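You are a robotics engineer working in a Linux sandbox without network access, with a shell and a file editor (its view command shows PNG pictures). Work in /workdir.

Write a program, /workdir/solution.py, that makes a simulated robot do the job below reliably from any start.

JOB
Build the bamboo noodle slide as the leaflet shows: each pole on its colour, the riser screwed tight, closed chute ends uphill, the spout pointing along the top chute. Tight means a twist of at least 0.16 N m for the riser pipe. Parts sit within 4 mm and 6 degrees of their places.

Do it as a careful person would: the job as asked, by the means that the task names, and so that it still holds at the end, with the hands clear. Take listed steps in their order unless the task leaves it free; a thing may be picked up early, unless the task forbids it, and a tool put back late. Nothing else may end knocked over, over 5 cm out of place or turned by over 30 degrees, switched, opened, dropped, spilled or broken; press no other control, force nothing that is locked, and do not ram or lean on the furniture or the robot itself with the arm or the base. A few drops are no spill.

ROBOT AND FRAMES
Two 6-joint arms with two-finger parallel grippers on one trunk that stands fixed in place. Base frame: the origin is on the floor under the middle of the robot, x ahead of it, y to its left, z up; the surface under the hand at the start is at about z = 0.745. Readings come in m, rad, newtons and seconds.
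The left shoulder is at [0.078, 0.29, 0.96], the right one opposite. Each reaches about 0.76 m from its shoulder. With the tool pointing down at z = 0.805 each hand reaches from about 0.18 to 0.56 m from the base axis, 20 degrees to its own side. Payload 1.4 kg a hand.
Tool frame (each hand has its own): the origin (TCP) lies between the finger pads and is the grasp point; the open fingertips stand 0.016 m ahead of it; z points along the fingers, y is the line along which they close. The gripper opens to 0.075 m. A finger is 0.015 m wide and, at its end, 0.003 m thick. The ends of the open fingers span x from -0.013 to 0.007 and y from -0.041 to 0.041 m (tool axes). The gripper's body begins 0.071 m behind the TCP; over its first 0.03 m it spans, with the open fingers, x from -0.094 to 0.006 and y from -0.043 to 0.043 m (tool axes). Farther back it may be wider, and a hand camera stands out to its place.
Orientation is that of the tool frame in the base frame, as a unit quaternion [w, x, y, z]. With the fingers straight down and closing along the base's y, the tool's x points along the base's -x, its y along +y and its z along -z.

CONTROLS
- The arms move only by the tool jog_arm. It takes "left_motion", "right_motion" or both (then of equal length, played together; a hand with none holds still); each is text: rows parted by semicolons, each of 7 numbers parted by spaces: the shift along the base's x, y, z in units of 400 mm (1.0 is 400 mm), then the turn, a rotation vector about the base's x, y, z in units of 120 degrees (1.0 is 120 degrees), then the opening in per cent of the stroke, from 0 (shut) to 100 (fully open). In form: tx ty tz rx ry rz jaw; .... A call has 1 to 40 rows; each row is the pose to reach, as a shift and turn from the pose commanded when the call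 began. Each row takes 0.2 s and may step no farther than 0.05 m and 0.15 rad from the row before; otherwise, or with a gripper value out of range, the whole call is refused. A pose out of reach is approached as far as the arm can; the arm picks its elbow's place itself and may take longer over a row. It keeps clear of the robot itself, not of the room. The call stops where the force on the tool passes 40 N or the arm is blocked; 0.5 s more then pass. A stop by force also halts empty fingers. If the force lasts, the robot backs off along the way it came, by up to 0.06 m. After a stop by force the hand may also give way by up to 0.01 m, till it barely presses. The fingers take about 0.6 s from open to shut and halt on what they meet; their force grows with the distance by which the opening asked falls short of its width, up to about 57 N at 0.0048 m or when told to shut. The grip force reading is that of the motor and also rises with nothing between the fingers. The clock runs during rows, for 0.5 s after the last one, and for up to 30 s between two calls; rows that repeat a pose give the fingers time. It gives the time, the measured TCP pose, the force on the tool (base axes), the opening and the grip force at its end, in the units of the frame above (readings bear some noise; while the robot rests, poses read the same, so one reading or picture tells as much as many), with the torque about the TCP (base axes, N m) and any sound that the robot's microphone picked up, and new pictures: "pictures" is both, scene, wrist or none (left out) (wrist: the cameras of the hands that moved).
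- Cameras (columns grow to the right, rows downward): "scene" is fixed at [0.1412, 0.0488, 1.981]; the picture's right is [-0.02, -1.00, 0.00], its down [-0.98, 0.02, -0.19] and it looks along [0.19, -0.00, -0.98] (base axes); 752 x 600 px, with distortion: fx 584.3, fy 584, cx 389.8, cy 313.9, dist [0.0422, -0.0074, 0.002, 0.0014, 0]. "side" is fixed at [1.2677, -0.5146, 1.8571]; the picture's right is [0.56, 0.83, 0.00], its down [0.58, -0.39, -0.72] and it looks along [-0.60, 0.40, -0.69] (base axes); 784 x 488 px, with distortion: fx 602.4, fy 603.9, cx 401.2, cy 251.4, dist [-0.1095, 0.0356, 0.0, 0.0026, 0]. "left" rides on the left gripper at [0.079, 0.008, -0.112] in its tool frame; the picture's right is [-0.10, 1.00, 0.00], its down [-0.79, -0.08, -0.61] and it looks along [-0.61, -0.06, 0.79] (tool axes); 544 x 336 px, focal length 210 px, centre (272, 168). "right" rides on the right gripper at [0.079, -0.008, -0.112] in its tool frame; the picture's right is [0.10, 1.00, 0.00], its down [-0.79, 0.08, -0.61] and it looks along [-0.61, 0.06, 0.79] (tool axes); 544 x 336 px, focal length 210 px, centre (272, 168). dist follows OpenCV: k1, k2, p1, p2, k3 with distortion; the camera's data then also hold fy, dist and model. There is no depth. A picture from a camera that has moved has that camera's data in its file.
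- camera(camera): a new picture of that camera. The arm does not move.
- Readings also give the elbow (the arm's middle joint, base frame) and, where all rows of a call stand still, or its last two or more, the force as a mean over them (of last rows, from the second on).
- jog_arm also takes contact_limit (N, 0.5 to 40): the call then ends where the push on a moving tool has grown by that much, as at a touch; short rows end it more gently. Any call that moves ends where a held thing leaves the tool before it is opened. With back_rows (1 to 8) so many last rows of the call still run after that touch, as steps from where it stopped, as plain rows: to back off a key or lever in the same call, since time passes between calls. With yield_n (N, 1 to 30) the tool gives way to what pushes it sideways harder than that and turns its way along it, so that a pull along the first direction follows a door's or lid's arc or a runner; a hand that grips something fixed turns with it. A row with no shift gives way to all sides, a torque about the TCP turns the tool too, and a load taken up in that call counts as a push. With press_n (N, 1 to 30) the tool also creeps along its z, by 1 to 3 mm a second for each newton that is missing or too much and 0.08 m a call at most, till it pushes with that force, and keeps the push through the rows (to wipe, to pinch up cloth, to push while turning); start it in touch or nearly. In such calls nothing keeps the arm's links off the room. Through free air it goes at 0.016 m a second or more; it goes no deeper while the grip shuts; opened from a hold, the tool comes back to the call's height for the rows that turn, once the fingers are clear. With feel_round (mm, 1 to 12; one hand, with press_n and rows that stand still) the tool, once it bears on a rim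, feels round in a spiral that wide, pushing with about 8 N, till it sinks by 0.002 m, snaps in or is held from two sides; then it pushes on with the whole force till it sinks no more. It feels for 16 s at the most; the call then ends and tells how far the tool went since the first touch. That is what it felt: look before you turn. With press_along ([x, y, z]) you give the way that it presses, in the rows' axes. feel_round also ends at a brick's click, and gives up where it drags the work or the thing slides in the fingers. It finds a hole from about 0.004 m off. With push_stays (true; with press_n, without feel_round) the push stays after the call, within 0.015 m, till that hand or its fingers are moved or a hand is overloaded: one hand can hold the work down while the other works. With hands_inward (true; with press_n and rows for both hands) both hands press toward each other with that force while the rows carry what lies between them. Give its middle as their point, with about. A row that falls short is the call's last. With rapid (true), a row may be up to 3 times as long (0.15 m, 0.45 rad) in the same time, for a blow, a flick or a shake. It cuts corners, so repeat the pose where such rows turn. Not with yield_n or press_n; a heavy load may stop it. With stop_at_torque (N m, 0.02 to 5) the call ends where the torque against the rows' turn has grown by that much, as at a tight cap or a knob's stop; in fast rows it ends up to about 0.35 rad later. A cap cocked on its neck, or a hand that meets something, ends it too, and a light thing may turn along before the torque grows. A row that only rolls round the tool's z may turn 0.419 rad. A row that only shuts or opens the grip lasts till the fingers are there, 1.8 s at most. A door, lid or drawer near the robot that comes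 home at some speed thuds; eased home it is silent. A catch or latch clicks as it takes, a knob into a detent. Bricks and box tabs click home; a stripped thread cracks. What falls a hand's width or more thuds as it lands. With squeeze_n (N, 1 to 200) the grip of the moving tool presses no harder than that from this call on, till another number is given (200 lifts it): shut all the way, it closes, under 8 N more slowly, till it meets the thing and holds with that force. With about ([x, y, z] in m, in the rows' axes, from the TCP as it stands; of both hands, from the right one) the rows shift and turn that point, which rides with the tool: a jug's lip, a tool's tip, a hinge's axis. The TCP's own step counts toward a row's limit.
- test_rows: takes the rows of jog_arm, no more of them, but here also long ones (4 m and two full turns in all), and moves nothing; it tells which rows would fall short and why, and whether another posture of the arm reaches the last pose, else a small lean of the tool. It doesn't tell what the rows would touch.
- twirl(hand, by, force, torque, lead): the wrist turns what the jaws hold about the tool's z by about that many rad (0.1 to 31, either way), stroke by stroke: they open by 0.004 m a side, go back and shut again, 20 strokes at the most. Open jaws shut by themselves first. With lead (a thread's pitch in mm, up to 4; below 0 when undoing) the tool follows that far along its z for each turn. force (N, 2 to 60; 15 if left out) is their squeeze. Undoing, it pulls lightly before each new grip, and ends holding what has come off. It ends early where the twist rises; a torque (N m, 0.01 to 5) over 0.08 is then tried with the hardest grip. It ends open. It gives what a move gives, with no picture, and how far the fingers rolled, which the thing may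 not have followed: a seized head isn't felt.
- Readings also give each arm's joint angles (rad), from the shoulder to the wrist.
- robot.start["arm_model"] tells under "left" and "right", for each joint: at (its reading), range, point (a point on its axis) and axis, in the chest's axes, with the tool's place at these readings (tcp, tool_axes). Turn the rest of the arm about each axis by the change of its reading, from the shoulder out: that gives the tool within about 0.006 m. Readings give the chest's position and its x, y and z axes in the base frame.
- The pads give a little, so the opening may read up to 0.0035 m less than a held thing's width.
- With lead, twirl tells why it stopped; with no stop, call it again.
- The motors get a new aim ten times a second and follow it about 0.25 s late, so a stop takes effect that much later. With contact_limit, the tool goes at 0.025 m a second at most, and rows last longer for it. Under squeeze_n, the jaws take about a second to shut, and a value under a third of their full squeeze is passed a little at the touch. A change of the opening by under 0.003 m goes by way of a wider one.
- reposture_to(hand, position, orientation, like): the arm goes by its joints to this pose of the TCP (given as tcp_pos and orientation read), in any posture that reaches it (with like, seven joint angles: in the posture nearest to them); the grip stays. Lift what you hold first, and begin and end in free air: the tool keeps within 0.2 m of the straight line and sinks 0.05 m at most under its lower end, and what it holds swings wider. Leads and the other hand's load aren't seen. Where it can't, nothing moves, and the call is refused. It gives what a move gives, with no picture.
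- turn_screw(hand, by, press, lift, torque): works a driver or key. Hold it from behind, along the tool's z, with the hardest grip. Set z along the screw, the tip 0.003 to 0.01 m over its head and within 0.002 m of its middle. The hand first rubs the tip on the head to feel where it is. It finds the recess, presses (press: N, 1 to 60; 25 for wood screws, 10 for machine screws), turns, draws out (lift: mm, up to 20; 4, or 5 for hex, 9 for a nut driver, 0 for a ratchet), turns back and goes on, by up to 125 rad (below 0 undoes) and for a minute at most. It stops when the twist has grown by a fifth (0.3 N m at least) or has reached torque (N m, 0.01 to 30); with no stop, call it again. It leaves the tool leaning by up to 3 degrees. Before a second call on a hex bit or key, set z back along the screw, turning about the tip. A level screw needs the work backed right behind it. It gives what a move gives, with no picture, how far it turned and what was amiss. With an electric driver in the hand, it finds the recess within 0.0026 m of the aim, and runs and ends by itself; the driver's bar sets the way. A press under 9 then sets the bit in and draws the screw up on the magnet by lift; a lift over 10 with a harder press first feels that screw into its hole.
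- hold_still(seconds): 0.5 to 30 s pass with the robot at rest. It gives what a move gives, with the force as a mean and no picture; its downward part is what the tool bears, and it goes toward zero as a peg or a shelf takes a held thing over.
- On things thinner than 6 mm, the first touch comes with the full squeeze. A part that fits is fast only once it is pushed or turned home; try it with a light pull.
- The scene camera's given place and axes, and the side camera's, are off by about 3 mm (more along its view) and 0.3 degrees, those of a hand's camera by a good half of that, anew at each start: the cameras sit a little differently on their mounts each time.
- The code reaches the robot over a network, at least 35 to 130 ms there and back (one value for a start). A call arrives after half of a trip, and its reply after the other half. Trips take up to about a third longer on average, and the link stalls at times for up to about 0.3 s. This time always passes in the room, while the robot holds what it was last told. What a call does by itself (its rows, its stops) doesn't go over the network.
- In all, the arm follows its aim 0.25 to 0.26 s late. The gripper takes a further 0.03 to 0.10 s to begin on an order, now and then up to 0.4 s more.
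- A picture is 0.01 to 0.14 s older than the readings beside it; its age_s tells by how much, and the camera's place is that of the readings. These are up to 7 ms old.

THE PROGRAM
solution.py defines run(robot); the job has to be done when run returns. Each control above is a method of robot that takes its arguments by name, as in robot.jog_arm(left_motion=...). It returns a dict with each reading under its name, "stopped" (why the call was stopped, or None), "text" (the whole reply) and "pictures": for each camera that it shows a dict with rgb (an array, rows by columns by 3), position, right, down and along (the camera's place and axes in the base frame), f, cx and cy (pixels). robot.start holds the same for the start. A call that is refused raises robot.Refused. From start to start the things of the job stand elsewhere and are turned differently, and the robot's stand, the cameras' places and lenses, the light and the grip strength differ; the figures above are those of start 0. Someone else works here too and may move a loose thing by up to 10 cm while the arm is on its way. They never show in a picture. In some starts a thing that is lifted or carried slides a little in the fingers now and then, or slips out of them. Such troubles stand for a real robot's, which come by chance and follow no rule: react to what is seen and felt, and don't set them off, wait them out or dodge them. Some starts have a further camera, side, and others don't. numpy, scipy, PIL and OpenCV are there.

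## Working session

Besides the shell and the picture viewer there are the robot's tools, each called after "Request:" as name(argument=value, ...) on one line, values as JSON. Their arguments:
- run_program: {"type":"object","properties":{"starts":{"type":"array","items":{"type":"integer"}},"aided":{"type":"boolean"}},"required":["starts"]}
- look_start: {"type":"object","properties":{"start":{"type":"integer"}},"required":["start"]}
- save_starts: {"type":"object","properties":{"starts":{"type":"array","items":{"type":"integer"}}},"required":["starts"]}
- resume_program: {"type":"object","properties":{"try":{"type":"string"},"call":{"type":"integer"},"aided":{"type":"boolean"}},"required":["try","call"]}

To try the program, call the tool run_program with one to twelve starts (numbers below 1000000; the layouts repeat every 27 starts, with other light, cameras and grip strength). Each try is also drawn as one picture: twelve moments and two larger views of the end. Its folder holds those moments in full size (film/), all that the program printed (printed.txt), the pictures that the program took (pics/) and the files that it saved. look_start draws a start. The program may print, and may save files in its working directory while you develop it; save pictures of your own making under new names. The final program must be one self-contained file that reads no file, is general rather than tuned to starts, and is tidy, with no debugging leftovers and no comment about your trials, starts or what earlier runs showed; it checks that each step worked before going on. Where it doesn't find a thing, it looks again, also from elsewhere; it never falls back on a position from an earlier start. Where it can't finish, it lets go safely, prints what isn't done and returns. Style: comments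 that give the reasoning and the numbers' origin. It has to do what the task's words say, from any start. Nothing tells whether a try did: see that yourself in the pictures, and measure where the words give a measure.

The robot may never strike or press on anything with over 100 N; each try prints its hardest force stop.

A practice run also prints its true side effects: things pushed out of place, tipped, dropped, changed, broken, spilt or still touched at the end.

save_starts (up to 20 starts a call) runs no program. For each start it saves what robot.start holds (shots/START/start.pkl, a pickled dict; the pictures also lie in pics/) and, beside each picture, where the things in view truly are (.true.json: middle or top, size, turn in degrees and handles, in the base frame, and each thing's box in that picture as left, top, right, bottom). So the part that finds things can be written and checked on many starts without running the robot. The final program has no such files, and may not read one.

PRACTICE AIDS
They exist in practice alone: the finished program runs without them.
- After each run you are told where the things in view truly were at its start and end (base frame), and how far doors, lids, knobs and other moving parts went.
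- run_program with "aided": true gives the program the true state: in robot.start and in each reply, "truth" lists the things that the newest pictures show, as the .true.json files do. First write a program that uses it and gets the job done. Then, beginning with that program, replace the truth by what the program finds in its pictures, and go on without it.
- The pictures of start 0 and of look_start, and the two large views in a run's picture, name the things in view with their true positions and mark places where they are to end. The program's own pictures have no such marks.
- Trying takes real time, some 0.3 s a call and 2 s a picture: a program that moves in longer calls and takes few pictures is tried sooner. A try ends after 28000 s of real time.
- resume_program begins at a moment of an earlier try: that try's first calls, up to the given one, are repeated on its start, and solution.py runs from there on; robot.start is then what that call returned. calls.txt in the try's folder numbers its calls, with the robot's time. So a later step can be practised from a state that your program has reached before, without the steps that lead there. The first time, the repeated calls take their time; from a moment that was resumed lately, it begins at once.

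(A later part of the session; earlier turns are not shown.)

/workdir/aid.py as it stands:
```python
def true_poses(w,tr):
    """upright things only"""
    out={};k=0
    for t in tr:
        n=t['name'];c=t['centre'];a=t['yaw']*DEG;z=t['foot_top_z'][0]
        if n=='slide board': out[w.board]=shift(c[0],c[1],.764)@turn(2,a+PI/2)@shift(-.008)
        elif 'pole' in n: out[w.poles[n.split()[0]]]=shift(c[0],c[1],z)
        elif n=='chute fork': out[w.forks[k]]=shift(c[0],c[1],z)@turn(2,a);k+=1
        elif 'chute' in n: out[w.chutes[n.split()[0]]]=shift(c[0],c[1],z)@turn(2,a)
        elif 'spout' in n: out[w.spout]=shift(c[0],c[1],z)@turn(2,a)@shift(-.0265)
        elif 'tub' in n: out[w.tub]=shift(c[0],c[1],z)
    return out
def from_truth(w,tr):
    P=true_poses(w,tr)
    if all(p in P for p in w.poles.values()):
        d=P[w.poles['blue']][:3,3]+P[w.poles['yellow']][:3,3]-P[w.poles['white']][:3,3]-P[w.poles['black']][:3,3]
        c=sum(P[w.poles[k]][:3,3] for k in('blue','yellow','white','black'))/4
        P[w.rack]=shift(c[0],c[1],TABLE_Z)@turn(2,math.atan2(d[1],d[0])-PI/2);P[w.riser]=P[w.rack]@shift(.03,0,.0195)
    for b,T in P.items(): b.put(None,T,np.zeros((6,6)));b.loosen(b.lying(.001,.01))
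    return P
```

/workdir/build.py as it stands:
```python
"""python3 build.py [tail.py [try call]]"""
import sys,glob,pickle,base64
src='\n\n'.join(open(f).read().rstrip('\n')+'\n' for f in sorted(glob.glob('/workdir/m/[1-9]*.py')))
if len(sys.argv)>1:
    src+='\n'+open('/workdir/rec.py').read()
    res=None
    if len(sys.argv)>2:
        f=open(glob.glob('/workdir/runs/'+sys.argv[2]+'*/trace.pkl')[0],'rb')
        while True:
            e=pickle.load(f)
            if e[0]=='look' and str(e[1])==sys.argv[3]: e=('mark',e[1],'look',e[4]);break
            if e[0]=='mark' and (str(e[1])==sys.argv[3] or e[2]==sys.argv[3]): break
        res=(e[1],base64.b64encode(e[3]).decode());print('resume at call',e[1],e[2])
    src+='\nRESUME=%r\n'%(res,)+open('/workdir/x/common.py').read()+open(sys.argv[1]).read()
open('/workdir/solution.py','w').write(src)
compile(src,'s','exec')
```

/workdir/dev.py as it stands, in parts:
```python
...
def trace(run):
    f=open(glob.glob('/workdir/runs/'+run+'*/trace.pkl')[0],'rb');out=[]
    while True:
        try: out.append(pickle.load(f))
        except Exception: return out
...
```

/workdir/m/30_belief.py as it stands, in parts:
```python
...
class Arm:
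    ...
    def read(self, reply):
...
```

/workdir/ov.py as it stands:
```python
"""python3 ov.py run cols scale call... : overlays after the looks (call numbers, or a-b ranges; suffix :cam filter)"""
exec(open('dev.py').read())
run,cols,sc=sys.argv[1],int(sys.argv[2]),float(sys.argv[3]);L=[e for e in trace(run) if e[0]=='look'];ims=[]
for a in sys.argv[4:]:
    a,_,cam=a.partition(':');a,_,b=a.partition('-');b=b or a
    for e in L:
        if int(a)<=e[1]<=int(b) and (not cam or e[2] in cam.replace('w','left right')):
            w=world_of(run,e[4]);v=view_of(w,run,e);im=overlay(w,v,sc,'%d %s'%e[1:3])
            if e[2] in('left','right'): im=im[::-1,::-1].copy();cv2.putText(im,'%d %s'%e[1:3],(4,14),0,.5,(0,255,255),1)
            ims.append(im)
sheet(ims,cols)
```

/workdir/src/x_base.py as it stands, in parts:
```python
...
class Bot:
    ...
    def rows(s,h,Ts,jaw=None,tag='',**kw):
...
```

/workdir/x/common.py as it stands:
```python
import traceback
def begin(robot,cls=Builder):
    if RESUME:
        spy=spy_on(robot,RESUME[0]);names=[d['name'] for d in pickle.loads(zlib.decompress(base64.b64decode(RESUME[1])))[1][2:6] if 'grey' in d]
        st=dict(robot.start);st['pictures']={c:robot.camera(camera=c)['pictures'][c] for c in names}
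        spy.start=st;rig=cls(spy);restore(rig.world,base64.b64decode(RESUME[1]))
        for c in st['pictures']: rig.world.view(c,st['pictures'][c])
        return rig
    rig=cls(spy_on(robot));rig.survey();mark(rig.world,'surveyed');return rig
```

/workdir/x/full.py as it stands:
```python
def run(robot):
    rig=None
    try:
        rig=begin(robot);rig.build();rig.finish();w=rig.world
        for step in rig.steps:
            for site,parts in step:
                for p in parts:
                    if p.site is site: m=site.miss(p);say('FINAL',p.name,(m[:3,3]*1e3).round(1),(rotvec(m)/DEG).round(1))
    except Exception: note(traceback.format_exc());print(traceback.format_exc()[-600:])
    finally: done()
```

```bash
cat /tmp/bash_jobs.1000/aedb09a286dc/stdout /tmp/bash_jobs.1000/aedb09a286dc/stderr
```

```text
21 48s cpu, 389 calls 984 s sim 306 pics, 21 transfers left: [] []
1 45s cpu, 392 calls 1016 s sim 306 pics, 21 transfers left: [] []
2 49s cpu, 392 calls 1012 s sim 306 pics, 21 transfers left: [] []
3 45s cpu, 363 calls 955 s sim 292 pics, 19 transfers left: [] []
4 45s cpu, 389 calls 989 s sim 306 pics, 21 transfers left: [] []
5 45s cpu, 378 calls 983 s sim 299 pics, 20 transfers left: [] []
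6 45s cpu, 405 calls 1035 s sim 313 pics, 22 transfers left: [] []
7 50s cpu, 376 calls 981 s sim 299 pics, 20 transfers left: [] []
8 41s cpu, 376 calls 972 s sim 299 pics, 20 transfers left: [] []
9 45s cpu, 378 calls 998 s sim 299 pics, 20 transfers left: [] []
10 39s cpu, 364 calls 989 s sim 292 pics, 19 transfers left: [] []
11 46s cpu, 376 calls 971 s sim 299 pics, 20 transfers left: [] []
12 52s cpu, 389 calls 1012 s sim 306 pics, 21 transfers left: [] []
0 42s cpu, 376 calls 981 s sim 299 pics, 20 transfers left: [] []
13 34s cpu, 379 calls 991 s sim 299 pics, 20 transfers left: [] []
14 37s cpu, 365 calls 977 s sim 292 pics, 19 transfers left: [] []
15 45s cpu, 376 calls 958 s sim 299 pics, 20 transfers left: [] []
16 40s cpu, 379 calls 976 s sim 299 pics, 20 transfers left: [] []
17 53s cpu, 415 calls 1047 s sim 320 pics, 23 transfers left: [] []
18 51s cpu, 365 calls 966 s sim 292 pics, 19 transfers left: [] []
19 49s cpu, 402 calls 1018 s sim 313 pics, 22 transfers left: [] []
20 46s cpu, 376 calls 977 s sim 299 pics, 20 transfers left: [] []
22 45s cpu, 389 calls 985 s sim 306 pics, 21 transfers left: [] []
23 32s cpu, 363 calls 948 s sim 292 pics, 19 transfers left: [] []
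24 46s cpu, 378 calls 989 s sim 299 pics, 20 transfers left: [] []
25 50s cpu, 415 calls 1070 s sim 320 pics, 23 transfers left: [] []
26 48s cpu, 389 calls 993 s sim 306 pics, 21 transfers left: [] []
0:3 1:3 2:3 3:3 4:3 5:3 6:3 7:3 8:3 9:3 10:2 11:3 12:3 13:2 14:2 15:3 16:3 17:4 18:3 19:3 20:3 21:4 22:3 23:2 24:3 25:4 26:3 
```

```bash
cd /workdir; python3 build.py x/full.py
```

```text
(no output)
```

Request:
run_program(starts=[0,1,5,21,13,25])

```text
start 0: the program ran to its end; ended at 1478 s after 876 calls; force stops 0; side effects: none; picture: runs/017_start0/film.png
truly, at the start (base frame, m): slide board middle [0.337, 0.154, 0.803], turned -89.0 degrees; medium chute middle [0.321, 0.507, 0.757], turned -180.0 degrees; short chute middle [0.284, 0.43, 0.757], turned 180.0 degrees; long chute middle [0.385, 0.608, 0.757], turned -167.0 degrees; red banded pole middle [0.471, -0.193, 0.808], turned -92.0 degrees; chute fork middle [0.517, 0.091, 0.765], turned -1.0 degrees; blue banded pole middle [0.473, -0.133, 0.836], turned -92.0 degrees; chute fork middle [0.544, -0.011, 0.765], turned -179.0 degrees; white banded pole middle [0.47, -0.253, 0.831], turned -92.0 degrees; chute fork middle [0.46, -0.321, 0.765], turned 99.0 degrees; yellow banded pole middle [0.533, -0.135, 0.87], turned -92.0 degrees; chute fork middle [0.659, -0.133, 0.765], turned 151.0 degrees; black banded pole middle [0.53, -0.254, 0.859], turned -92.0 degrees; chute fork middle [0.379, -0.279, 0.765], turned 1.0 degrees; bamboo spout middle [0.258, -0.317, 0.762], turned -11.0 degrees; wooden tub middle [0.271, -0.165, 0.769], turned -93.0 degrees
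truly, at the end (base frame, m): slide board middle [0.337, 0.154, 0.803], turned -89.0 degrees; medium chute middle [0.253, 0.098, 0.86], turned 92.0 degrees; short chute middle [0.359, -0.001, 0.919], turned -179.0 degrees; long chute middle [0.418, 0.155, 0.981], turned -88.0 degrees; red banded pole middle [0.255, 0.014, 0.808], turned -28.0 degrees; chute fork middle [0.415, 0.255, 0.981], turned 91.0 degrees; blue banded pole middle [0.417, 0.001, 0.836], turned 2.0 degrees; chute fork middle [0.328, 0.0, 0.904], turned -178.0 degrees; white banded pole middle [0.328, -0.001, 0.831], turned -118.0 degrees; chute fork middle [0.419, 0.086, 0.961], turned 91.0 degrees; yellow banded pole middle [0.415, 0.254, 0.87], turned 2.0 degrees; chute fork middle [0.255, 0.014, 0.858], turned 92.0 degrees; black banded pole middle [0.419, 0.086, 0.859], turned -88.0 degrees; chute fork middle [0.417, 0.001, 0.915], turned 2.0 degrees; bamboo spout middle [0.413, 0.314, 1.048], turned -89.0 degrees; wooden tub middle [0.274, 0.261, 0.789], turned -27.0 degrees
the spout is not where it was
the slide is built

start 1: the program ran to its end; ended at 1245 s after 749 calls; force stops 0; side effects: none; picture: runs/017_start1/film.png
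truly, at the start (base frame, m): slide board middle [0.283, 0.088, 0.803], turned -91.0 degrees; medium chute middle [0.317, 0.458, 0.757], turned -180.0 degrees; short chute middle [0.25, 0.366, 0.757], turned 175.0 degrees; long chute middle [0.387, 0.551, 0.757], turned -170.0 degrees; red banded pole middle [0.432, -0.234, 0.808], turned -96.0 degrees; chute fork middle [0.473, 0.028, 0.765], turned 144.0 degrees; blue banded pole middle [0.439, -0.174, 0.836], turned -96.0 degrees; chute fork middle [0.343, -0.353, 0.765], turned -15.0 degrees; white banded pole middle [0.426, -0.293, 0.831], turned -96.0 degrees; chute fork middle [0.599, -0.255, 0.765], turned 3.0 degrees; yellow banded pole middle [0.499, -0.181, 0.87], turned -96.0 degrees; chute fork middle [0.342, -0.273, 0.765], turned -108.0 degrees; black banded pole middle [0.485, -0.3, 0.859], turned -96.0 degrees; chute fork middle [0.449, -0.376, 0.765], turned -103.0 degrees; bamboo spout middle [0.208, -0.339, 0.762], turned 11.0 degrees; wooden tub middle [0.204, -0.216, 0.769], turned -91.0 degrees
truly, at the end (base frame, m): slide board middle [0.283, 0.089, 0.803], turned -91.0 degrees; medium chute middle [0.317, 0.458, 0.757], turned -180.0 degrees; short chute middle [0.25, 0.366, 0.757], turned 175.0 degrees; long chute middle [0.387, 0.551, 0.757], turned -170.0 degrees; red banded pole middle [0.193, -0.047, 0.808], turned -166.0 degrees; chute fork middle [0.366, 0.185, 0.981], turned -92.0 degrees; blue banded pole middle [0.355, -0.068, 0.836], turned -92.0 degrees; chute fork middle [0.362, 0.017, 0.961], turned -91.0 degrees; white banded pole middle [0.266, -0.066, 0.831], turned -91.0 degrees; chute fork middle [0.345, -0.244, 0.765], turned -26.0 degrees; yellow banded pole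 middle [0.366, 0.185, 0.87], turned -32.0 degrees; chute fork middle [0.356, -0.068, 0.915], turned -2.0 degrees; black banded pole middle [0.362, 0.016, 0.859], turned -92.0 degrees; chute fork middle [0.265, -0.065, 0.904], turned -2.0 degrees; bamboo spout middle [0.492, 0.224, 0.762], turned -96.0 degrees; wooden tub middle [0.204, -0.216, 0.769], turned -91.0 degrees
the fork does not go in
the fork does not go in
not in place: fork, tub, strainer, medium chute, short chute, long chute, spout

start 5: the program ran to its end; ended at 1070 s after 630 calls; force stops 0; side effects: none; picture: runs/017_start5/film.png
truly, at the start (base frame, m): slide board middle [0.288, 0.04, 0.803], turned -89.0 degrees; medium chute middle [0.312, 0.427, 0.757], turned -180.0 degrees; short chute middle [0.31, 0.328, 0.757], turned -169.0 degrees; long chute middle [0.309, 0.531, 0.757], turned -167.0 degrees; red banded pole middle [0.425, -0.28, 0.808], turned -90.0 degrees; chute fork middle [0.351, -0.253, 0.765], turned -10.0 degrees; blue banded pole middle [0.425, -0.22, 0.836], turned -90.0 degrees; chute fork middle [0.484, 0.042, 0.765], turned 145.0 degrees; white banded pole middle [0.425, -0.34, 0.831], turned -90.0 degrees; chute fork middle [0.566, -0.418, 0.765], turned 41.0 degrees; yellow banded pole middle [0.485, -0.22, 0.87], turned -90.0 degrees; chute fork middle [0.32, -0.397, 0.765], turned -3.0 degrees; black banded pole middle [0.485, -0.34, 0.859], turned -90.0 degrees; chute fork middle [0.396, -0.415, 0.765], turned 5.0 degrees; bamboo spout middle [0.208, -0.431, 0.762], turned 18.0 degrees; wooden tub middle [0.207, -0.283, 0.769], turned -91.0 degrees
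truly, at the end (base frame, m): slide board middle [0.288, 0.04, 0.803], turned -89.0 degrees; medium chute middle [0.312, 0.427, 0.757], turned -180.0 degrees; short chute middle [0.31, 0.328, 0.757], turned -169.0 degrees; long chute middle [0.309, 0.531, 0.757], turned -167.0 degrees; red banded pole middle [0.205, -0.1, 0.808], turned 1.0 degrees; chute fork middle [0.278, -0.115, 0.904], turned 2.0 degrees; blue banded pole middle [0.367, -0.113, 0.836], turned -88.0 degrees; chute fork middle [0.366, 0.14, 0.981], turned 90.0 degrees; white banded pole middle [0.278, -0.115, 0.831], turned -89.0 degrees; chute fork middle [0.204, -0.099, 0.858], turned 91.0 degrees; yellow banded pole middle [0.366, 0.14, 0.87], turned -43.0 degrees; chute fork middle [0.37, -0.029, 0.961], turned 91.0 degrees; black banded pole middle [0.369, -0.029, 0.859], turned -89.0 degrees; chute fork middle [0.328, -0.065, 0.776], turned -85.0 degrees; bamboo spout middle [0.485, 0.132, 0.762], turned -130.0 degrees; wooden tub middle [0.225, 0.148, 0.789], turned -149.0 degrees
(self.follow(body.root(), views) or body in plates):
                                  ~~~~~~~~~~~^^^^^^^^^^^^^^^^^^^^
  File "solution.py", line 1946, in follow
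    found = search(self.world, plate, views, area=around(was[:3, 3]), yaws=heading(was) + np.array([-0.6, 0.6]))
  File "solution.py", line 1549, in search
    i, yaw = grid(k[hint[k] > 0.1], np.arange(*yaws or (0, period - 1e-6), swing) if period else [0.0])
                                               ^^^^^^^^^^^^^^^^^^^^^^^^^^
ValueError: The truth value of an array with more than one element is ambiguous. Use a.any() or a.all()

start 21: the program ran to its end; ended at 1472 s after 881 calls; force stops 0; side effects: none; picture: runs/017_start21/film.png
truly, at the start (base frame, m): slide board middle [0.404, -0.037, 0.803], turned -91.0 degrees; medium chute middle [0.428, 0.316, 0.757], turned 177.0 degrees; short chute middle [0.357, 0.235, 0.757], turned -177.0 degrees; long chute middle [0.449, 0.393, 0.757], turned -179.0 degrees; red banded pole middle [0.523, -0.376, 0.808], turned -87.0 degrees; chute fork middle [0.633, -0.523, 0.765], turned -66.0 degrees; blue banded pole middle [0.52, -0.316, 0.836], turned -87.0 degrees; chute fork middle [0.407, -0.331, 0.765], turned 152.0 degrees; white banded pole middle [0.527, -0.436, 0.831], turned -87.0 degrees; chute fork middle [0.717, -0.415, 0.765], turned 125.0 degrees; yellow banded pole middle [0.58, -0.313, 0.87], turned -87.0 degrees; chute fork middle [0.444, -0.43, 0.765], turned 17.0 degrees; black banded pole middle [0.587, -0.432, 0.859], turned -87.0 degrees; chute fork middle [0.511, -0.55, 0.765], turned -82.0 degrees; bamboo spout middle [0.353, -0.455, 0.762], turned 2.0 degrees; wooden tub middle [0.297, -0.338, 0.769], turned -91.0 degrees
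truly, at the end (base frame, m): slide board middle [0.405, -0.037, 0.803], turned -91.0 degrees; medium chute middle [0.319, -0.092, 0.86], turned 89.0 degrees; short chute middle [0.421, -0.194, 0.919], turned 179.0 degrees; long chute middle [0.486, -0.036, 0.981], turned -91.0 degrees; red banded pole middle [0.317, -0.175, 0.808], turned -16.0 degrees; chute fork middle [0.39, -0.192, 0.904], turned 0.0 degrees; blue banded pole middle [0.479, -0.193, 0.836], turned -90.0 degrees; chute fork middle [0.478, -0.193, 0.915], turned 0.0 degrees; white banded pole middle [0.39, -0.192, 0.831], turned -16.0 degrees; chute fork middle [0.316, -0.175, 0.858], turned 89.0 degrees; yellow banded pole middle [0.486, 0.06, 0.87], turned -46.0 degrees; chute fork middle [0.484, -0.109, 0.961], turned 86.0 degrees; black banded pole middle [0.484, -0.109, 0.859], turned -90.0 degrees; chute fork middle [0.486, 0.06, 0.981], turned -88.0 degrees; bamboo spout middle [0.487, 0.119, 1.048], turned -90.0 degrees; wooden tub middle [0.347, 0.072, 0.789], turned 106.0 degrees
the slide is built

start 13: the program ran to its end; ended at 1287 s after 732 calls; force stops 0; side effects: none; picture: runs/017_start13/film.png
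truly, at the start (base frame, m): slide board middle [0.296, 0.109, 0.803], turned -92.0 degrees; medium chute middle [0.31, 0.455, 0.757], turned -180.0 degrees; short chute middle [0.245, 0.371, 0.757], turned -178.0 degrees; long chute middle [0.332, 0.558, 0.757], turned 171.0 degrees; red banded pole middle [0.424, -0.251, 0.808], turned -91.0 degrees; chute fork middle [0.592, -0.34, 0.765], turned -1.0 degrees; blue banded pole middle [0.425, -0.191, 0.836], turned -91.0 degrees; chute fork middle [0.515, 0.109, 0.765], turned 45.0 degrees; white banded pole middle [0.424, -0.311, 0.831], turned -91.0 degrees; chute fork middle [0.709, -0.109, 0.765], turned 41.0 degrees; yellow banded pole middle [0.485, -0.191, 0.87], turned -91.0 degrees; chute fork middle [0.471, -0.38, 0.765], turned 95.0 degrees; black banded pole middle [0.484, -0.311, 0.859], turned -91.0 degrees; chute fork middle [0.349, -0.197, 0.765], turned 86.0 degrees; bamboo spout middle [0.346, -0.28, 0.762], turned -68.0 degrees; wooden tub middle [0.214, -0.223, 0.769], turned -87.0 degrees
truly, at the end (base frame, m): slide board middle [0.296, 0.11, 0.803], turned -92.0 degrees; medium chute middle [0.31, 0.455, 0.757], turned -180.0 degrees; short chute middle [0.245, 0.371, 0.757], turned -178.0 degrees; long chute middle [0.332, 0.558, 0.757], turned 171.0 degrees; red banded pole middle [0.204, -0.024, 0.808], turned -32.0 degrees; chute fork middle [0.365, -0.047, 0.915], turned 177.0 degrees; blue banded pole middle [0.365, -0.048, 0.836], turned -108.0 degrees; chute fork middle [0.38, 0.205, 0.981], turned 87.0 degrees; white banded pole middle [0.276, -0.044, 0.831], turned -92.0 degrees; chute fork middle [0.276, -0.044, 0.904], turned -2.0 degrees; yellow banded pole middle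 [0.379, 0.205, 0.87], turned -18.0 degrees; chute fork middle [0.204, -0.024, 0.858], turned -94.0 degrees; black banded pole middle [0.373, 0.036, 0.859], turned -92.0 degrees; chute fork middle [0.373, 0.036, 0.961], turned 88.0 degrees; bamboo spout middle [0.323, -0.351, 0.762], turned -79.0 degrees; wooden tub middle [0.257, -0.189, 0.769], turned -178.0 degrees
the tub has left the fingers
the right arm was stopped: stopped in row 1 (right hand): the held thing left the tool; the commanded pose is now the measured one
not in place: tub, strainer, medium chute, short chute, long chute, spout

start 25: the program ran to its end; ended at 1811 s after 1016 calls; force stops 0; side effects: none; picture: runs/017_start25/film.png
truly, at the start (base frame, m): slide board middle [0.429, 0.112, 0.803], turned -92.0 degrees; medium chute middle [0.383, 0.456, 0.757], turned -180.0 degrees; short chute middle [0.402, 0.372, 0.757], turned -178.0 degrees; long chute middle [0.395, 0.565, 0.757], turned 172.0 degrees; red banded pole middle [0.515, -0.214, 0.808], turned -90.0 degrees; chute fork middle [0.71, -0.316, 0.765], turned 174.0 degrees; blue banded pole middle [0.515, -0.154, 0.836], turned -90.0 degrees; chute fork middle [0.428, -0.17, 0.765], turned 177.0 degrees; white banded pole middle [0.515, -0.274, 0.831], turned -90.0 degrees; chute fork middle [0.438, -0.259, 0.765], turned -82.0 degrees; yellow banded pole middle [0.575, -0.154, 0.87], turned -90.0 degrees; chute fork middle [0.481, -0.329, 0.765], turned -83.0 degrees; black banded pole middle [0.575, -0.274, 0.859], turned -90.0 degrees; chute fork middle [0.629, -0.279, 0.765], turned -176.0 degrees; bamboo spout middle [0.275, -0.321, 0.762], turned 20.0 degrees; wooden tub middle [0.308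, -0.21, 0.769], turned -90.0 degrees
truly, at the end (base frame, m): slide board middle [0.427, 0.113, 0.803], turned -91.0 degrees; medium chute middle [0.34, 0.059, 0.86], turned 89.0 degrees; short chute middle [0.442, -0.043, 0.919], turned 178.0 degrees; long chute middle [0.509, 0.112, 0.981], turned -91.0 degrees; red banded pole middle [0.339, -0.023, 0.808], turned -91.0 degrees; chute fork middle [0.5, -0.043, 0.915], turned -179.0 degrees; blue banded pole middle [0.5, -0.043, 0.836], turned -122.0 degrees; chute fork middle [0.509, 0.21, 0.981], turned -87.0 degrees; white banded pole middle [0.411, -0.041, 0.831], turned -166.0 degrees; chute fork middle [0.339, -0.023, 0.858], turned -91.0 degrees; yellow banded pole middle [0.509, 0.21, 0.87], turned -1.0 degrees; chute fork middle [0.506, 0.041, 0.961], turned -87.0 degrees; black banded pole middle [0.506, 0.041, 0.859], turned -91.0 degrees; chute fork middle [0.41, -0.041, 0.904], turned 179.0 degrees; bamboo spout middle [0.51, 0.269, 1.048], turned -91.0 degrees; noodle basket middle [0.37, 0.223, 0.803], turned -93.0 degrees
the fork is not found
the fork is not found
the fork is not found
the slide is built
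```

```bash
cd /workdir; for s in 0 1 5 21 13 25; do echo "== $s"; grep -h "TROUBLE\|relocate\|follow\|torque\|real \|missing\|STOP\|examine\|^   \[" runs/017_start$s/log.txt | cut -c1-190; done; grep -h FINAL runs/017_start{0,21,25}/log.txt | awk '{$1="";$2="";$3="";print}' | grep -v "pole\|riser" | paste - - - | cut -c1-200
```

```text
== 0
[29 62s] missing []
[35 79s] relocate spout [ 0.2597 -0.3178  0.7618] [ 0.2946 -0.3165  0.7453]
[35 79s] TROUBLE the spout is not where it was
[217 455s] torque 0.26
[876 1478s] real 1253 s, robot calls 1113 s, 355 pics
== 1
[29 64s] missing []
[187 420s] torque 0.0216
[208 457s] torque 0.255
[620 1069s] TROUBLE the fork does not go in
[673 1115s] TROUBLE the fork does not go in
[749 1245s] real 1055 s, robot calls 933 s, 291 pics
== 5
[29 66s] missing ['fork']
[187 374s] torque 0.0066
[207 405s] torque 0.2483
   [600] jog_arm {} heard: thud  
[628 1069s] examine fork [10.5101 76.    ]
    self.examine(body)
  File "solution.py", line 2162, in examine
    self.relocate(body, views)
  File "solution.py", line 1959, in relocate
    if body.root() in plates and (self.follow(body.root(), views) or body in plates):
  File "solution.py", line 1946, in follow
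[630 1069s] real 909 s, robot calls 796 s, 254 pics
== 21
[30 65s] missing []
[188 400s] torque -0.0016
[209 436s] torque 0.3166
[881 1472s] real 1242 s, robot calls 1112 s, 352 pics
== 13
[31 66s] missing ['fork']
[182 363s] torque 0.0883
[201 401s] torque 0.3316
[469 842s] examine spout [ 0.7551 84.    ]
[471 842s] relocate spout [ 0.3438 -0.2778  0.762 ] [ 0.3164 -0.3228  0.7453]
[598 1046s] TROUBLE the tub has left the fingers
[600 1046s] relocate tub [ 0.2075 -0.2234  0.8246] [ 0.2227 -0.2225  0.7451]
   [601] jog_arm {} stopped in row 1 (right hand): the held thing left the tool; the commanded pose is now the measured one STOP: stopped in row 1 (right hand): the held thing left the tool;
[601 1048s] TROUBLE the right arm was stopped: stopped in row 1 (right hand): the held thing left the tool; the commanded pose is now the measured one
[732 1286s] real 1075 s, robot calls 957 s, 288 pics
== 25
[29 61s] missing ['fork', 'fork']
[154 317s] torque 0.0316
[176 356s] torque 0.3883
[593 1033s] TROUBLE the fork is not found
[607 1109s] TROUBLE the fork is not found
[624 1199s] TROUBLE the fork is not found
[1016 1811s] real 1707 s, robot calls 1423 s, 409 pics
   fork [-0.5 -0.2 0.1] [-0.1 0.1 -0.3]	   fork [-0.3 0.3 0.2] [ 0.1 0.1 -0.1]	   fork [-0.3 -0.2 0.1] [ 0. -0. 0.3]
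   fork [ 0.1 -0.6 0.4] [-0.1 0.3 0. ]	   fork [ 0.6 -0.1 0.2] [ 0.2 -0.1 0.1]	   tub [0.3 0.2 0.4] [-0.2 0.1 0. ]
   strainer [-0.9 0.2 -0.6] [ 0.2 0. -0. ]	   medium chute [ 0.3 -0.8 0.7] [-0. 0.4 0.1]	   short chute [0.5 0.4 0.5] [ 0. 0. -0.2]
   long chute [2.4 0.7 0.2] [-0. 0.2 0.7]	   spout [ 0.2 -0.1 0.1] [-0.7 0.5 -1.2]	   fork [-0.4 0.2 0.2] [-0.1 0.1 -0.7]
   fork [-0.1 0.2 0.1] [-0.1 0. -0.7]	   fork [ 0.1 -0.5 0.1] [-0. -0.1 0.1]	   fork [ 0. -0.3 0.2] [ 0. 0. -0.2]
   fork [-0.2 1.1 0. ] [-0.1 -0.2 -0.4]	   tub [0.6 0.8 0.5] [-0.1 0.3 0. ]	   strainer [ 0.5 -0.7 -0.7] [-0. -0.2 -0. ]
   medium chute [-1. -0.5 0.6] [ 0.4 0.3 -0.1]	   short chute [0.6 0.9 0.4] [-0.2 0.2 0.1]	   long chute [-1.2 1.1 0.9] [-0.5 0.2 -0.6]
   spout [-0.5 -0. 0.7] [-0.2 1.6 0.7]	   fork [ 0.2 -0.1 0.2] [ 0. 0.1 -0.2]	   fork [-0.3 0. 0.1] [ 0. 0. -0.8]
   fork [-0.2 -0.6 0.1] [-0.1 0.1 0.1]	   fork [ 0.6 -0.4 0.3] [-0.1 0.3 -0.2]	   fork [ 0.4 -0. 0.1] [-0.2 -0.1 -0.1]
   tub [1.1 0.1 0.7] [-0.1 -0.1 -0. ]	   strainer [-0.5 0.7 -0.9] [ 0.1 0.1 -0. ]	   medium chute [-1.1 -0.1 0.5] [ 0.6 0.3 -0.2]
   short chute [0.4 0.9 0.8] [ 0.2 -0.1 -0.4]	   long chute [0.5 1.8 0.1] [-0.4 0.1 0.2]	   spout [-0.4 0.7 0.3] [ 2. 2.3 -0.2]
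```

View /workdir/runs/017_start21/film.png

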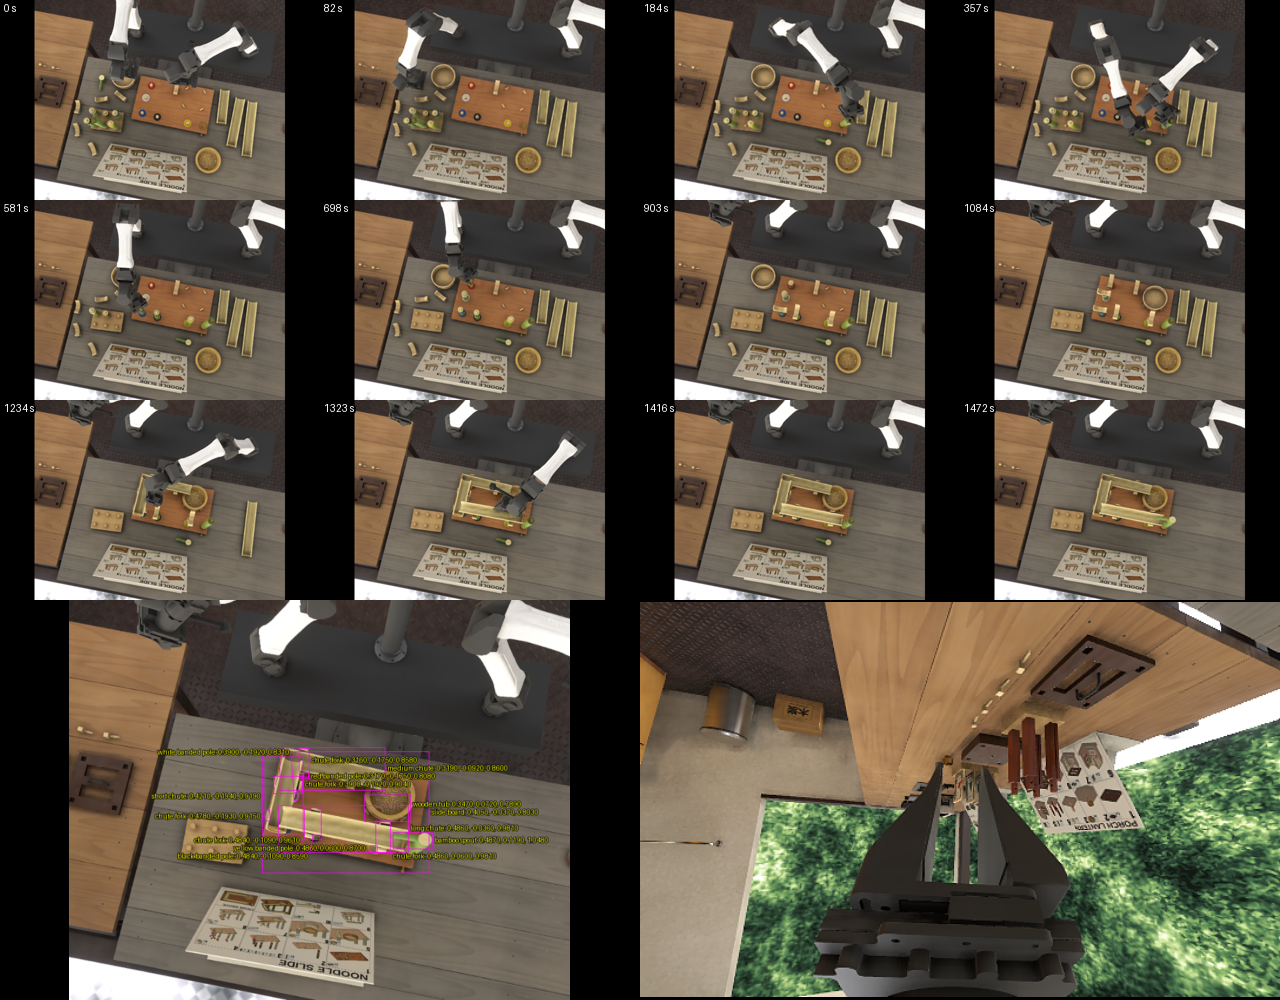

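```bash
cd /workdir; awk -F'[][ ]' '$2>=560 && $2<=625' runs/017_start1/log.txt | cut -c1-170 | grep -v " step" | head -50; echo; awk -F'[][ ]' '$2>=480 && $2<=630' runs/017_start5/log.txt | cut -c1-170 | grep "RESULT\|PLAN\|inspect"; grep -n -B28 -A8 "thud" runs/017_start5/log.txt | cut -c1-150
```

```text
[561 1003s] pregrasp fork [49.6229 54.    ] [-0.0007  0.0006  0.      0.0004 -0.0006 -0.    ]
[565 1007s] at [-0.0002  0.0006  0.0008 -0.0021  0.0003  0.0004] [-0.8 -1.4  0.5]
[566 1008s] shut 0.0214 0.022 [ 2.57 -0.23  0.25]
[568 1011s] load fork [-0.001   0.0002 -0.0041  0.0072  0.0075  0.0077] [64.7583 77.    ] 0.0214
[568 1011s] then direct 0.19
[572 1019s] load fork [-0.0011  0.0002 -0.004   0.0074  0.0067  0.0084] [67.4091 73.    ] 0.0214
[573 1021s] watch 14 [0.001] 0.0012
[576 1030s] load fork [-0.001   0.0002 -0.0042  0.0062  0.0071  0.0081] [101.2399 120.    ] 0.0214
[581 1034s] hover [ 0.1025 -0.0641] [0.4551 0.421  0.2985]
[582 1036s]  first [ 0.3787 -0.3571 12.2292] [-0.9 -1.3  8.3]
[585 1038s] load fork [-0.001   0.0001 -0.0033  0.0022  0.0301  0.0052] [56.2407 90.    ] 0.0214
[590 1041s] hover [0.2058 0.0745] [0.6544 0.4965 0.3666]
[591 1044s]  first [ 0.6043  0.1776 11.9498] [-0.5 -0.7  9.4]
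[594 1045s] load fork [-0.0019  0.0001 -0.0037  0.0014  0.0747  0.0015] [68.0221 92.    ] 0.0214
[599 1049s] hover [0.0023 0.2008] [0.6896 0.4881 0.354 ]
[600 1051s]  first [ 0.3054 -0.1027 12.798 ] [-0.1 -0.7  8.6]
[603 1053s] load fork [-0.0022  0.0001 -0.0039  0.0008  0.1216 -0.0005] [67.9114 90.    ] 0.0214
[609 1058s] hover [0.1003 0.2262] [0.7307 0.528  0.378 ]
[610 1060s]  first [ 0.6721 -0.0078 12.1006] [-2.3 -2.1  9.2]
[613 1062s] load fork [-0.0017  0.0001 -0.0028 -0.0005  0.1502 -0.0012] [57.2661 90.    ] 0.0214
[618 1065s] hover [0.1193 0.3999] [0.7205 0.5033 0.4076]
[619 1068s]  first [ 0.4607 -0.0569 11.3064] [ 0.2 -2.2  8.5]
[620 1069s] TROUBLE the fork does not go in
[620 1069s] then direct 0.42
[624 1071s] load fork [-0.0019  0.0001 -0.0023 -0.0009  0.1731 -0.0005] [52.1315 76.    ] 0.0214
[625 1072s] watch 14 [0.0011] 0.0014

[504 861s] RESULT fork site [-0.5007  0.1378  0.3357] [ 0.0591  0.0075 -0.1775] [135.5962 149.    ] True
[509 874s] inspect []
[509 874s] PLAN fork right direct 0.74 [-0.     -0.0033  0.0201] [ 0.      0.1305 -0.9914] 0.022
[542 918s] RESULT fork site [ 0.099  -0.2308  0.0108] [-0.1669 -0.146   0.9656] [145.9838 184.    ] True
[548 933s] inspect []
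[550 933s] PLAN fork right direct 0.79 [-0.     -0.0045  0.0205] [ 0.      0.2588 -0.9659] 0.022
[583 980s] RESULT fork site [0.3867 0.5419 0.1485] [-0.3731 -0.131   0.0813] [102.9845 125.    ] True
[588 998s] inspect []
[588 998s] PLAN tub right direct 0.75 [-0.004  -0.063   0.0432] [ 0.2588  0.     -0.9659] 0.006
[622 1051s] RESULT tub site [-0.7069  1.0232  1.1513] [ 0.0535 -0.0073  0.    ] [377.8251 446.    ] True
221-[542 918s] RESULT fork site [ 0.099  -0.2308  0.0108] [-0.1669 -0.146   0.9656] [145.9838 184.    ] True
222-[548 933s] inspect []
223-[548 933s] MARK cycle
224-[550 933s] PLAN fork right direct 0.79 [-0.     -0.0045  0.0205] [ 0.      0.2588 -0.9659] 0.022
225-[552 940s] pregrasp fork [58.58 71.  ] [ 0.0002  0.0012 -0.0001  0.0016  0.0004  0.0044]
226-[558 946s] at [ 0.0005 -0.001   0.0011  0.0034  0.0041 -0.0025] [-2.3  0.3  0.7]
227-[559 947s] shut 0.0213 0.022 [ 0.66 -0.19  0.23]
228-[561 949s] load fork [-0.0006 -0.     -0.0006 -0.0046  0.0019 -0.0085] [58.2106 69.    ] 0.0213
229-[561 949s] then direct 0.32
230-[565 957s] load fork [-0.0006 -0.0001 -0.0005 -0.0033 -0.0002 -0.006 ] [60.7004 65.    ] 0.0213
231-[566 959s] watch 14 [0.001] 0.0012
232-[569 967s] load fork [-0.0006 -0.0001 -0.0004 -0.0036  0.0012 -0.0055] [ 83.8072 127.    ] 0.0213
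233-[573 970s]  step [ 0.5929 -0.2462 18.1297]
234-[574 971s]  step [ 0.7952  0.497  15.3496]
235-[574 971s] hover [-0.249   0.2686] [0.5081 0.4545 0.3084]
236-[575 973s]  first [0.9354 0.7675 1.8026] [ 0.  -0.9  0.9]
237-[578 975s] load fork [-0.0008 -0.0001 -0.0005 -0.0039 -0.0004 -0.0067] [70.3306 90.    ] 0.0213
238-[578 975s]  down [ 0.8216  0.5856 -0.0443] [ 0.1 -0.6  8.6]
239-[583 980s] RESULT fork site [0.3867 0.5419 0.1485] [-0.3731 -0.131   0.0813] [102.9845 125.    ] True
240-[588 998s] inspect []
241-[588 998s] MARK cycle
242-[588 998s] PLAN tub right direct 0.75 [-0.004  -0.063   0.0432] [ 0.2588  0.     -0.9659] 0.006
243-[591 1004s] pregrasp tub [217.4969 274.    ] [ 0.0007 -0.001   0.0002 -0.0005  0.0012 -0.    ]
244-[595 1009s] at [ 0.0004  0.0002 -0.0004 -0.0001 -0.0002 -0.0008] [ 0.3 -0.4  0.9]
245-[596 1010s] shut 0.005 0.006 [-1.68  0.57  1.16]
246-[599 1016s] load tub [-0.0005  0.      0.0002  0.      0.004   0.    ] [ 82.3963 440.    ] 0.0112
247-[599 1016s] refit tub 82.3962 440.0 (0.1393, 0.4233, 0.4552) [ 0.0002 -0.0098 -0.028  -0.1884  0.0166 -0.0397]
248-[599 1016s] then direct 0.38
249:   [600] jog_arm {} heard: thud  
250-[604 1033s] load tub [ 0.0013 -0.0003  0.0033 -0.0255 -0.0082  0.0069] [237.1545 352.    ] 0.005
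251-[605 1035s] watch 14 [0.0006] 0.0008
252-[608 1040s] load tub [ 0.0012 -0.0004  0.0038 -0.0289 -0.0074  0.0078] [449.5825 612.    ] 0.005
253-[612 1043s]  step [-0.0527  0.2767 12.5836]
254-[613 1044s]  step [-0.284   0.3149  9.4637]
255-[613 1044s] hover [-0.0057 -0.0352] [0.4465 0.4118 0.3454]
256-[614 1046s]  first [-0.1702  1.1017  0.9002] [ 0.3 -0.9  1.8]
257-[617 1047s] load tub [ 0.0012 -0.0004  0.0038 -0.0299 -0.007   0.0081] [384.9023 530.    ] 0.005
```

```bash
cd /workdir; cat > calls.py <<'E'
exec(open('dev.py').read())
run=sys.argv[1];a,b=map(int,sys.argv[2].split('-'))
for e in trace(run):
    if e[0]=='call' and a<=e[1]<=b and e[2]!='camera':
        k=[x for x in e[3] if 'motion' in x][0];h=k.split('_')[0];rows=np.array([r.split() for r in e[3][k].split(';')],float);r=e[4]
        print(e[1],h[0],len(rows),'d',(rows[-1,:3]*400).round(1),(rows[-1,3:6]*120).round(0),'jaw',rows[-1,6].round(),'->',r[h+'_tcp_pos'],'F',r.get(h+'_mean force',r[h+'_wrist_force']),'w',r[h+'_gripper_width'],r['stopped'] or '')
E
python3 calls.py 017_start5 594-602; python3 calls.py 017_start13 592-604; awk -F'[][ ]' '$2>=585' runs/017_start13/log.txt | cut -c1-170 | grep -v " step\|MARK\| at \|shut\|FINAL" | head -60; python3 ov.py 017_start5 3 0.8 591-592 599 602-604
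```

```text
594 r 6 d [  0.7   6.6 -21. ] [-0.  0. -0.] jaw 40.0 -> [0.27, -0.2874, 0.7977] F [0.1, -0.3, 1.1] w 0.0302 
595 r 3 d [-1.   0.3 -8.2] [-0.  0. -0.] jaw 40.0 -> [0.2688, -0.2877, 0.7898] F [0.3, -0.4, 0.9] w 0.0302 
596 r 2 d [0. 0. 0.] [0. 0. 0.] jaw 0.0 -> [0.2689, -0.2879, 0.7896] F [-1.68, 0.57, 1.16] w 0.005 
597 r 10 d [41.9 -1.3  0.4] [ 0. -0.  0.] jaw 0.0 -> [0.2721, -0.288, 0.7886] F [-9.6, 0.6, 5.4] w 0.0067 
598 r 13 d [-39.2   0.4  50.8] [-0.  8.  0.] jaw 0.0 -> [0.2783, -0.2878, 0.8288] F [-3.2, -1.0, -10.5] w 0.0112 
600 r 40 d [122.3 182.8 208.8] [ 15.  -8. -58.] jaw 0.0 -> [0.3913, -0.1101, 1.0455] F [-4.1, -2.6, -5.9] w 0.005 
601 r 33 d [-145.7  201.8 -197. ] [-13.  13.  -0.] jaw 0.0 -> [0.2485, 0.0933, 0.8508] F [0.22, -1.17, 0.23] w 0.005 
592 r 7 d [ -1.3   8.8 -23.7] [0. 0. 1.] jaw 40.0 -> [0.2728, -0.2436, 0.8207] F [0.0, -0.6, 0.5] w 0.0302 
594 r 6 d [  1.1   4.9 -21.1] [-0.  0. -0.] jaw 40.0 -> [0.2744, -0.2385, 0.7991] F [-0.5, -0.1, 2.8] w 0.0302 
595 r 3 d [ 0.2  2.1 -7.6] [-0. -0. -0.] jaw 40.0 -> [0.2734, -0.2359, 0.7921] F [-0.1, -1.2, 0.5] w 0.0302 
596 r 2 d [0. 0. 0.] [0. 0. 0.] jaw 0.0 -> [0.2733, -0.2365, 0.7909] F [-0.7, -0.74, 0.49] w 0.0048 
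597 r 8 d [29.4 -0.8 -0.7] [-0. -0. -0.] jaw 0.0 -> [0.2758, -0.2387, 0.7894] F [-8.9, 1.1, 5.7] w 0.0057 
598 r 13 d [-28.3  -1.9  50.8] [-1.  5.  0.] jaw 0.0 -> [0.2723, -0.2387, 0.8392] F [1.1, 0.6, -1.3] w 0.0 
601 r 20 d [-133.4 -290.2  196.2] [  -2.  -35. -140.] jaw 0.0 -> [0.2723, -0.2388, 0.8396] F [-1.2, -0.3, 0.0] w 0.0 stopped in row 1 (right hand): the held thing left the tool; the commanded pose is now the measured one
602 r 20 d [-129.7 -290.3  198.1] [  -2.  -36. -140.] jaw 0.0 -> [0.1451, -0.5283, 1.0357] F [2.3, -1.0, 1.4] w 0.0 
603 r 2 d [-18.1  -3.   10.5] [-1. -2. -7.] jaw 0.0 -> [0.1264, -0.5318, 1.0452] F [-0.7, -0.4, 0.2] w 0.0 
[588 1028s] inspect ['red pole 15/34']
[588 1028s] PLAN tub right direct 0.32 [-0.004  -0.063   0.0432] [ 0.2588  0.     -0.9659] 0.006
[591 1034s] pregrasp tub [256. 312.] [ 0.0001 -0.0012  0.0002 -0.0034  0.0015 -0.    ]
[598 1046s] TROUBLE the tub has left the fingers
[600 1046s] relocate tub [ 0.2075 -0.2234  0.8246] [ 0.2227 -0.2225  0.7451]
[601 1048s] TROUBLE the right arm was stopped: stopped in row 1 (right hand): the held thing left the tool; the commanded pose is now the measured one
[605 1054s] inspect ['red pole 16/34']
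[605 1054s] PLAN tub right direct 0.54 [-0.004  -0.063   0.0432] [ 0.2588  0.     -0.9659] 0.006
[608 1061s] pregrasp tub [243.8467 295.    ] [ 0.0003 -0.0006  0.0006 -0.0026  0.0017 -0.    ]
[616 1072s] load tub [ 0.0004 -0.0004 -0.0003 -0.0026  0.008   0.0007] [355.3419 458.    ] 0.005
[616 1072s] then [ 0.2699 -0.2212  0.745 ] 1.51
[618 1075s] load tub [ 0.0006 -0.0005 -0.0008  0.0017  0.0071 -0.0005] [390.1364 494.    ] 0.005
[624 1084s] RESULT tub station [-0.567   1.6023  1.8401] [ 0.631  -0.0715  0.0004] [300.6588 361.    ] True
[627 1089s] inspect ['red pole 16/34']
[627 1089s] PLAN tub right direct 0.54 [-0.004  -0.063   0.0432] [ 0.2588  0.     -0.9659] 0.006
[629 1095s] pregrasp tub [277.8527 330.    ] [-0.0003  0.0004  0.0002 -0.0012 -0.0007 -0.    ]
[636 1104s] load tub [-0.0008 -0.0004 -0.0003 -0.0122 -0.0001  0.0033] [355.9115 480.    ] 0.0053
[636 1104s] then [ 0.4899 -0.0615  0.745 ] 1.51
[638 1111s] load tub [-0.0007 -0.0005 -0.0003 -0.0143  0.0004  0.0038] [375.1221 478.    ] 0.0053
[644 1119s] RESULT tub station [ 1.5336 -1.2738  0.3753] [ 0.4727  0.3574 -0.0015] [312.316 371.   ] True
[647 1125s] inspect ['red pole 16/34']
[647 1125s] PLAN tub left direct 0.72 [0.0001 0.063  0.0442] [-0.2588  0.     -0.9659] 0.006
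[649 1134s] pregrasp tub [129.3262 137.    ] [ 0.0004 -0.0002 -0.0002 -0.001  -0.0015 -0.    ]
[656 1142s] load tub [-0.0081  0.0006 -0.0022 -0.0143  0.0086 -0.0041] [125.0397 171.    ] 0.0065
[656 1142s] then [ 0.4909 -0.0169  0.745 ] 1.88
[658 1146s] load tub [-0.0081  0.0009 -0.0027 -0.0167  0.0122 -0.0048] [124.5859 171.    ] 0.0065
[664 1154s] RESULT tub station [-0.1862 -1.3807 -0.2229] [ 0.2438 -0.0093  0.    ] [120.1203 127.    ] True
[668 1164s] inspect ['red pole 15/34']
[668 1164s] PLAN tub left direct 0.70 [0.0001 0.063  0.0442] [-0.2588  0.     -0.9659] 0.006
[670 1173s] pregrasp tub [142.8566 155.    ] [-0.0001 -0.0001 -0.0001  0.001  -0.0011 -0.    ]
[678 1182s] load tub [-0.0068  0.0003 -0.0023 -0.0152 -0.0671 -0.0038] [ 76.7361 174.    ] 0.0065
[678 1182s] refit tub 76.7360 174.0 (0.3546, 0.5983, 0.6803) [ 0.0007 -0.0003  0.0002 -0.0192  0.0645 -0.0048]
[678 1182s] then [ 0.2573 -0.2166  0.745 ] 1.95
[680 1191s] load tub [-0.0106  0.0011 -0.0023  0.0001 -0.0024 -0.0003] [114.0793 172.    ] 0.0065
[686 1199s] RESULT tub station [0.6685 0.0895 0.3685] [-0.3539  0.1244  0.0004] [126.0646 138.    ] True
[690 1211s] inspect ['red pole 16/34']
[690 1211s] PLAN tub right direct 0.50 [-0.004  -0.063   0.0432] [ 0.2588  0.     -0.9659] 0.006
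[693 1218s] pregrasp tub [274.2236 342.    ] [ 0.0001 -0.001   0.0004 -0.0002  0.0011 -0.    ]
[700 1227s] load tub [-0.0015 -0.0005 -0.001  -0.0203 -0.0006  0.0055] [372.9335 472.    ] 0.0046
[700 1227s] then [ 0.4793 -0.0907  0.745 ] 1.52
[702 1234s] load tub [-0.0014 -0.0005 -0.0013 -0.0198 -0.0002  0.0053] [388.5352 471.    ] 0.0046
[708 1241s] RESULT tub station [-0.3293 -0.7157  0.2708] [ 0.5127 -0.2358  0.0011] [275.1478 372.    ] True
[711 1248s] inspect ['red pole 16/34']
[711 1248s] PLAN tub right direct 0.84 [-0.004  -0.063   0.0432] [ 0.2588  0.     -0.9659] 0.006
[713 1254s] pregrasp tub [262.709 337.   ] [-0.0001  0.0003  0.0002 -0.0008  0.0008 -0.    ]
[720 1262s] load tub [-0.0016 -0.0005 -0.0014 -0.0168 -0.0011  0.0045] [380.0652 472.    ] 0.0044
[720 1262s] then [ 0.2567 -0.188   0.745 ] 1.52
[722 1270s] load tub [-0.0016 -0.0006 -0.0016 -0.0187  0.0001  0.005 ] [369.9618 475.    ] 0.0044
[728 1280s] RESULT tub station [0.8502 0.5744 1.4726] [ 0.3636 -0.1712  0.0005] [281.8337 340.    ] True
[732 1286s] inspect ['red pole 15/34']
[732 1286s] real 1075 s, robot calls 957 s, 288 pics
```

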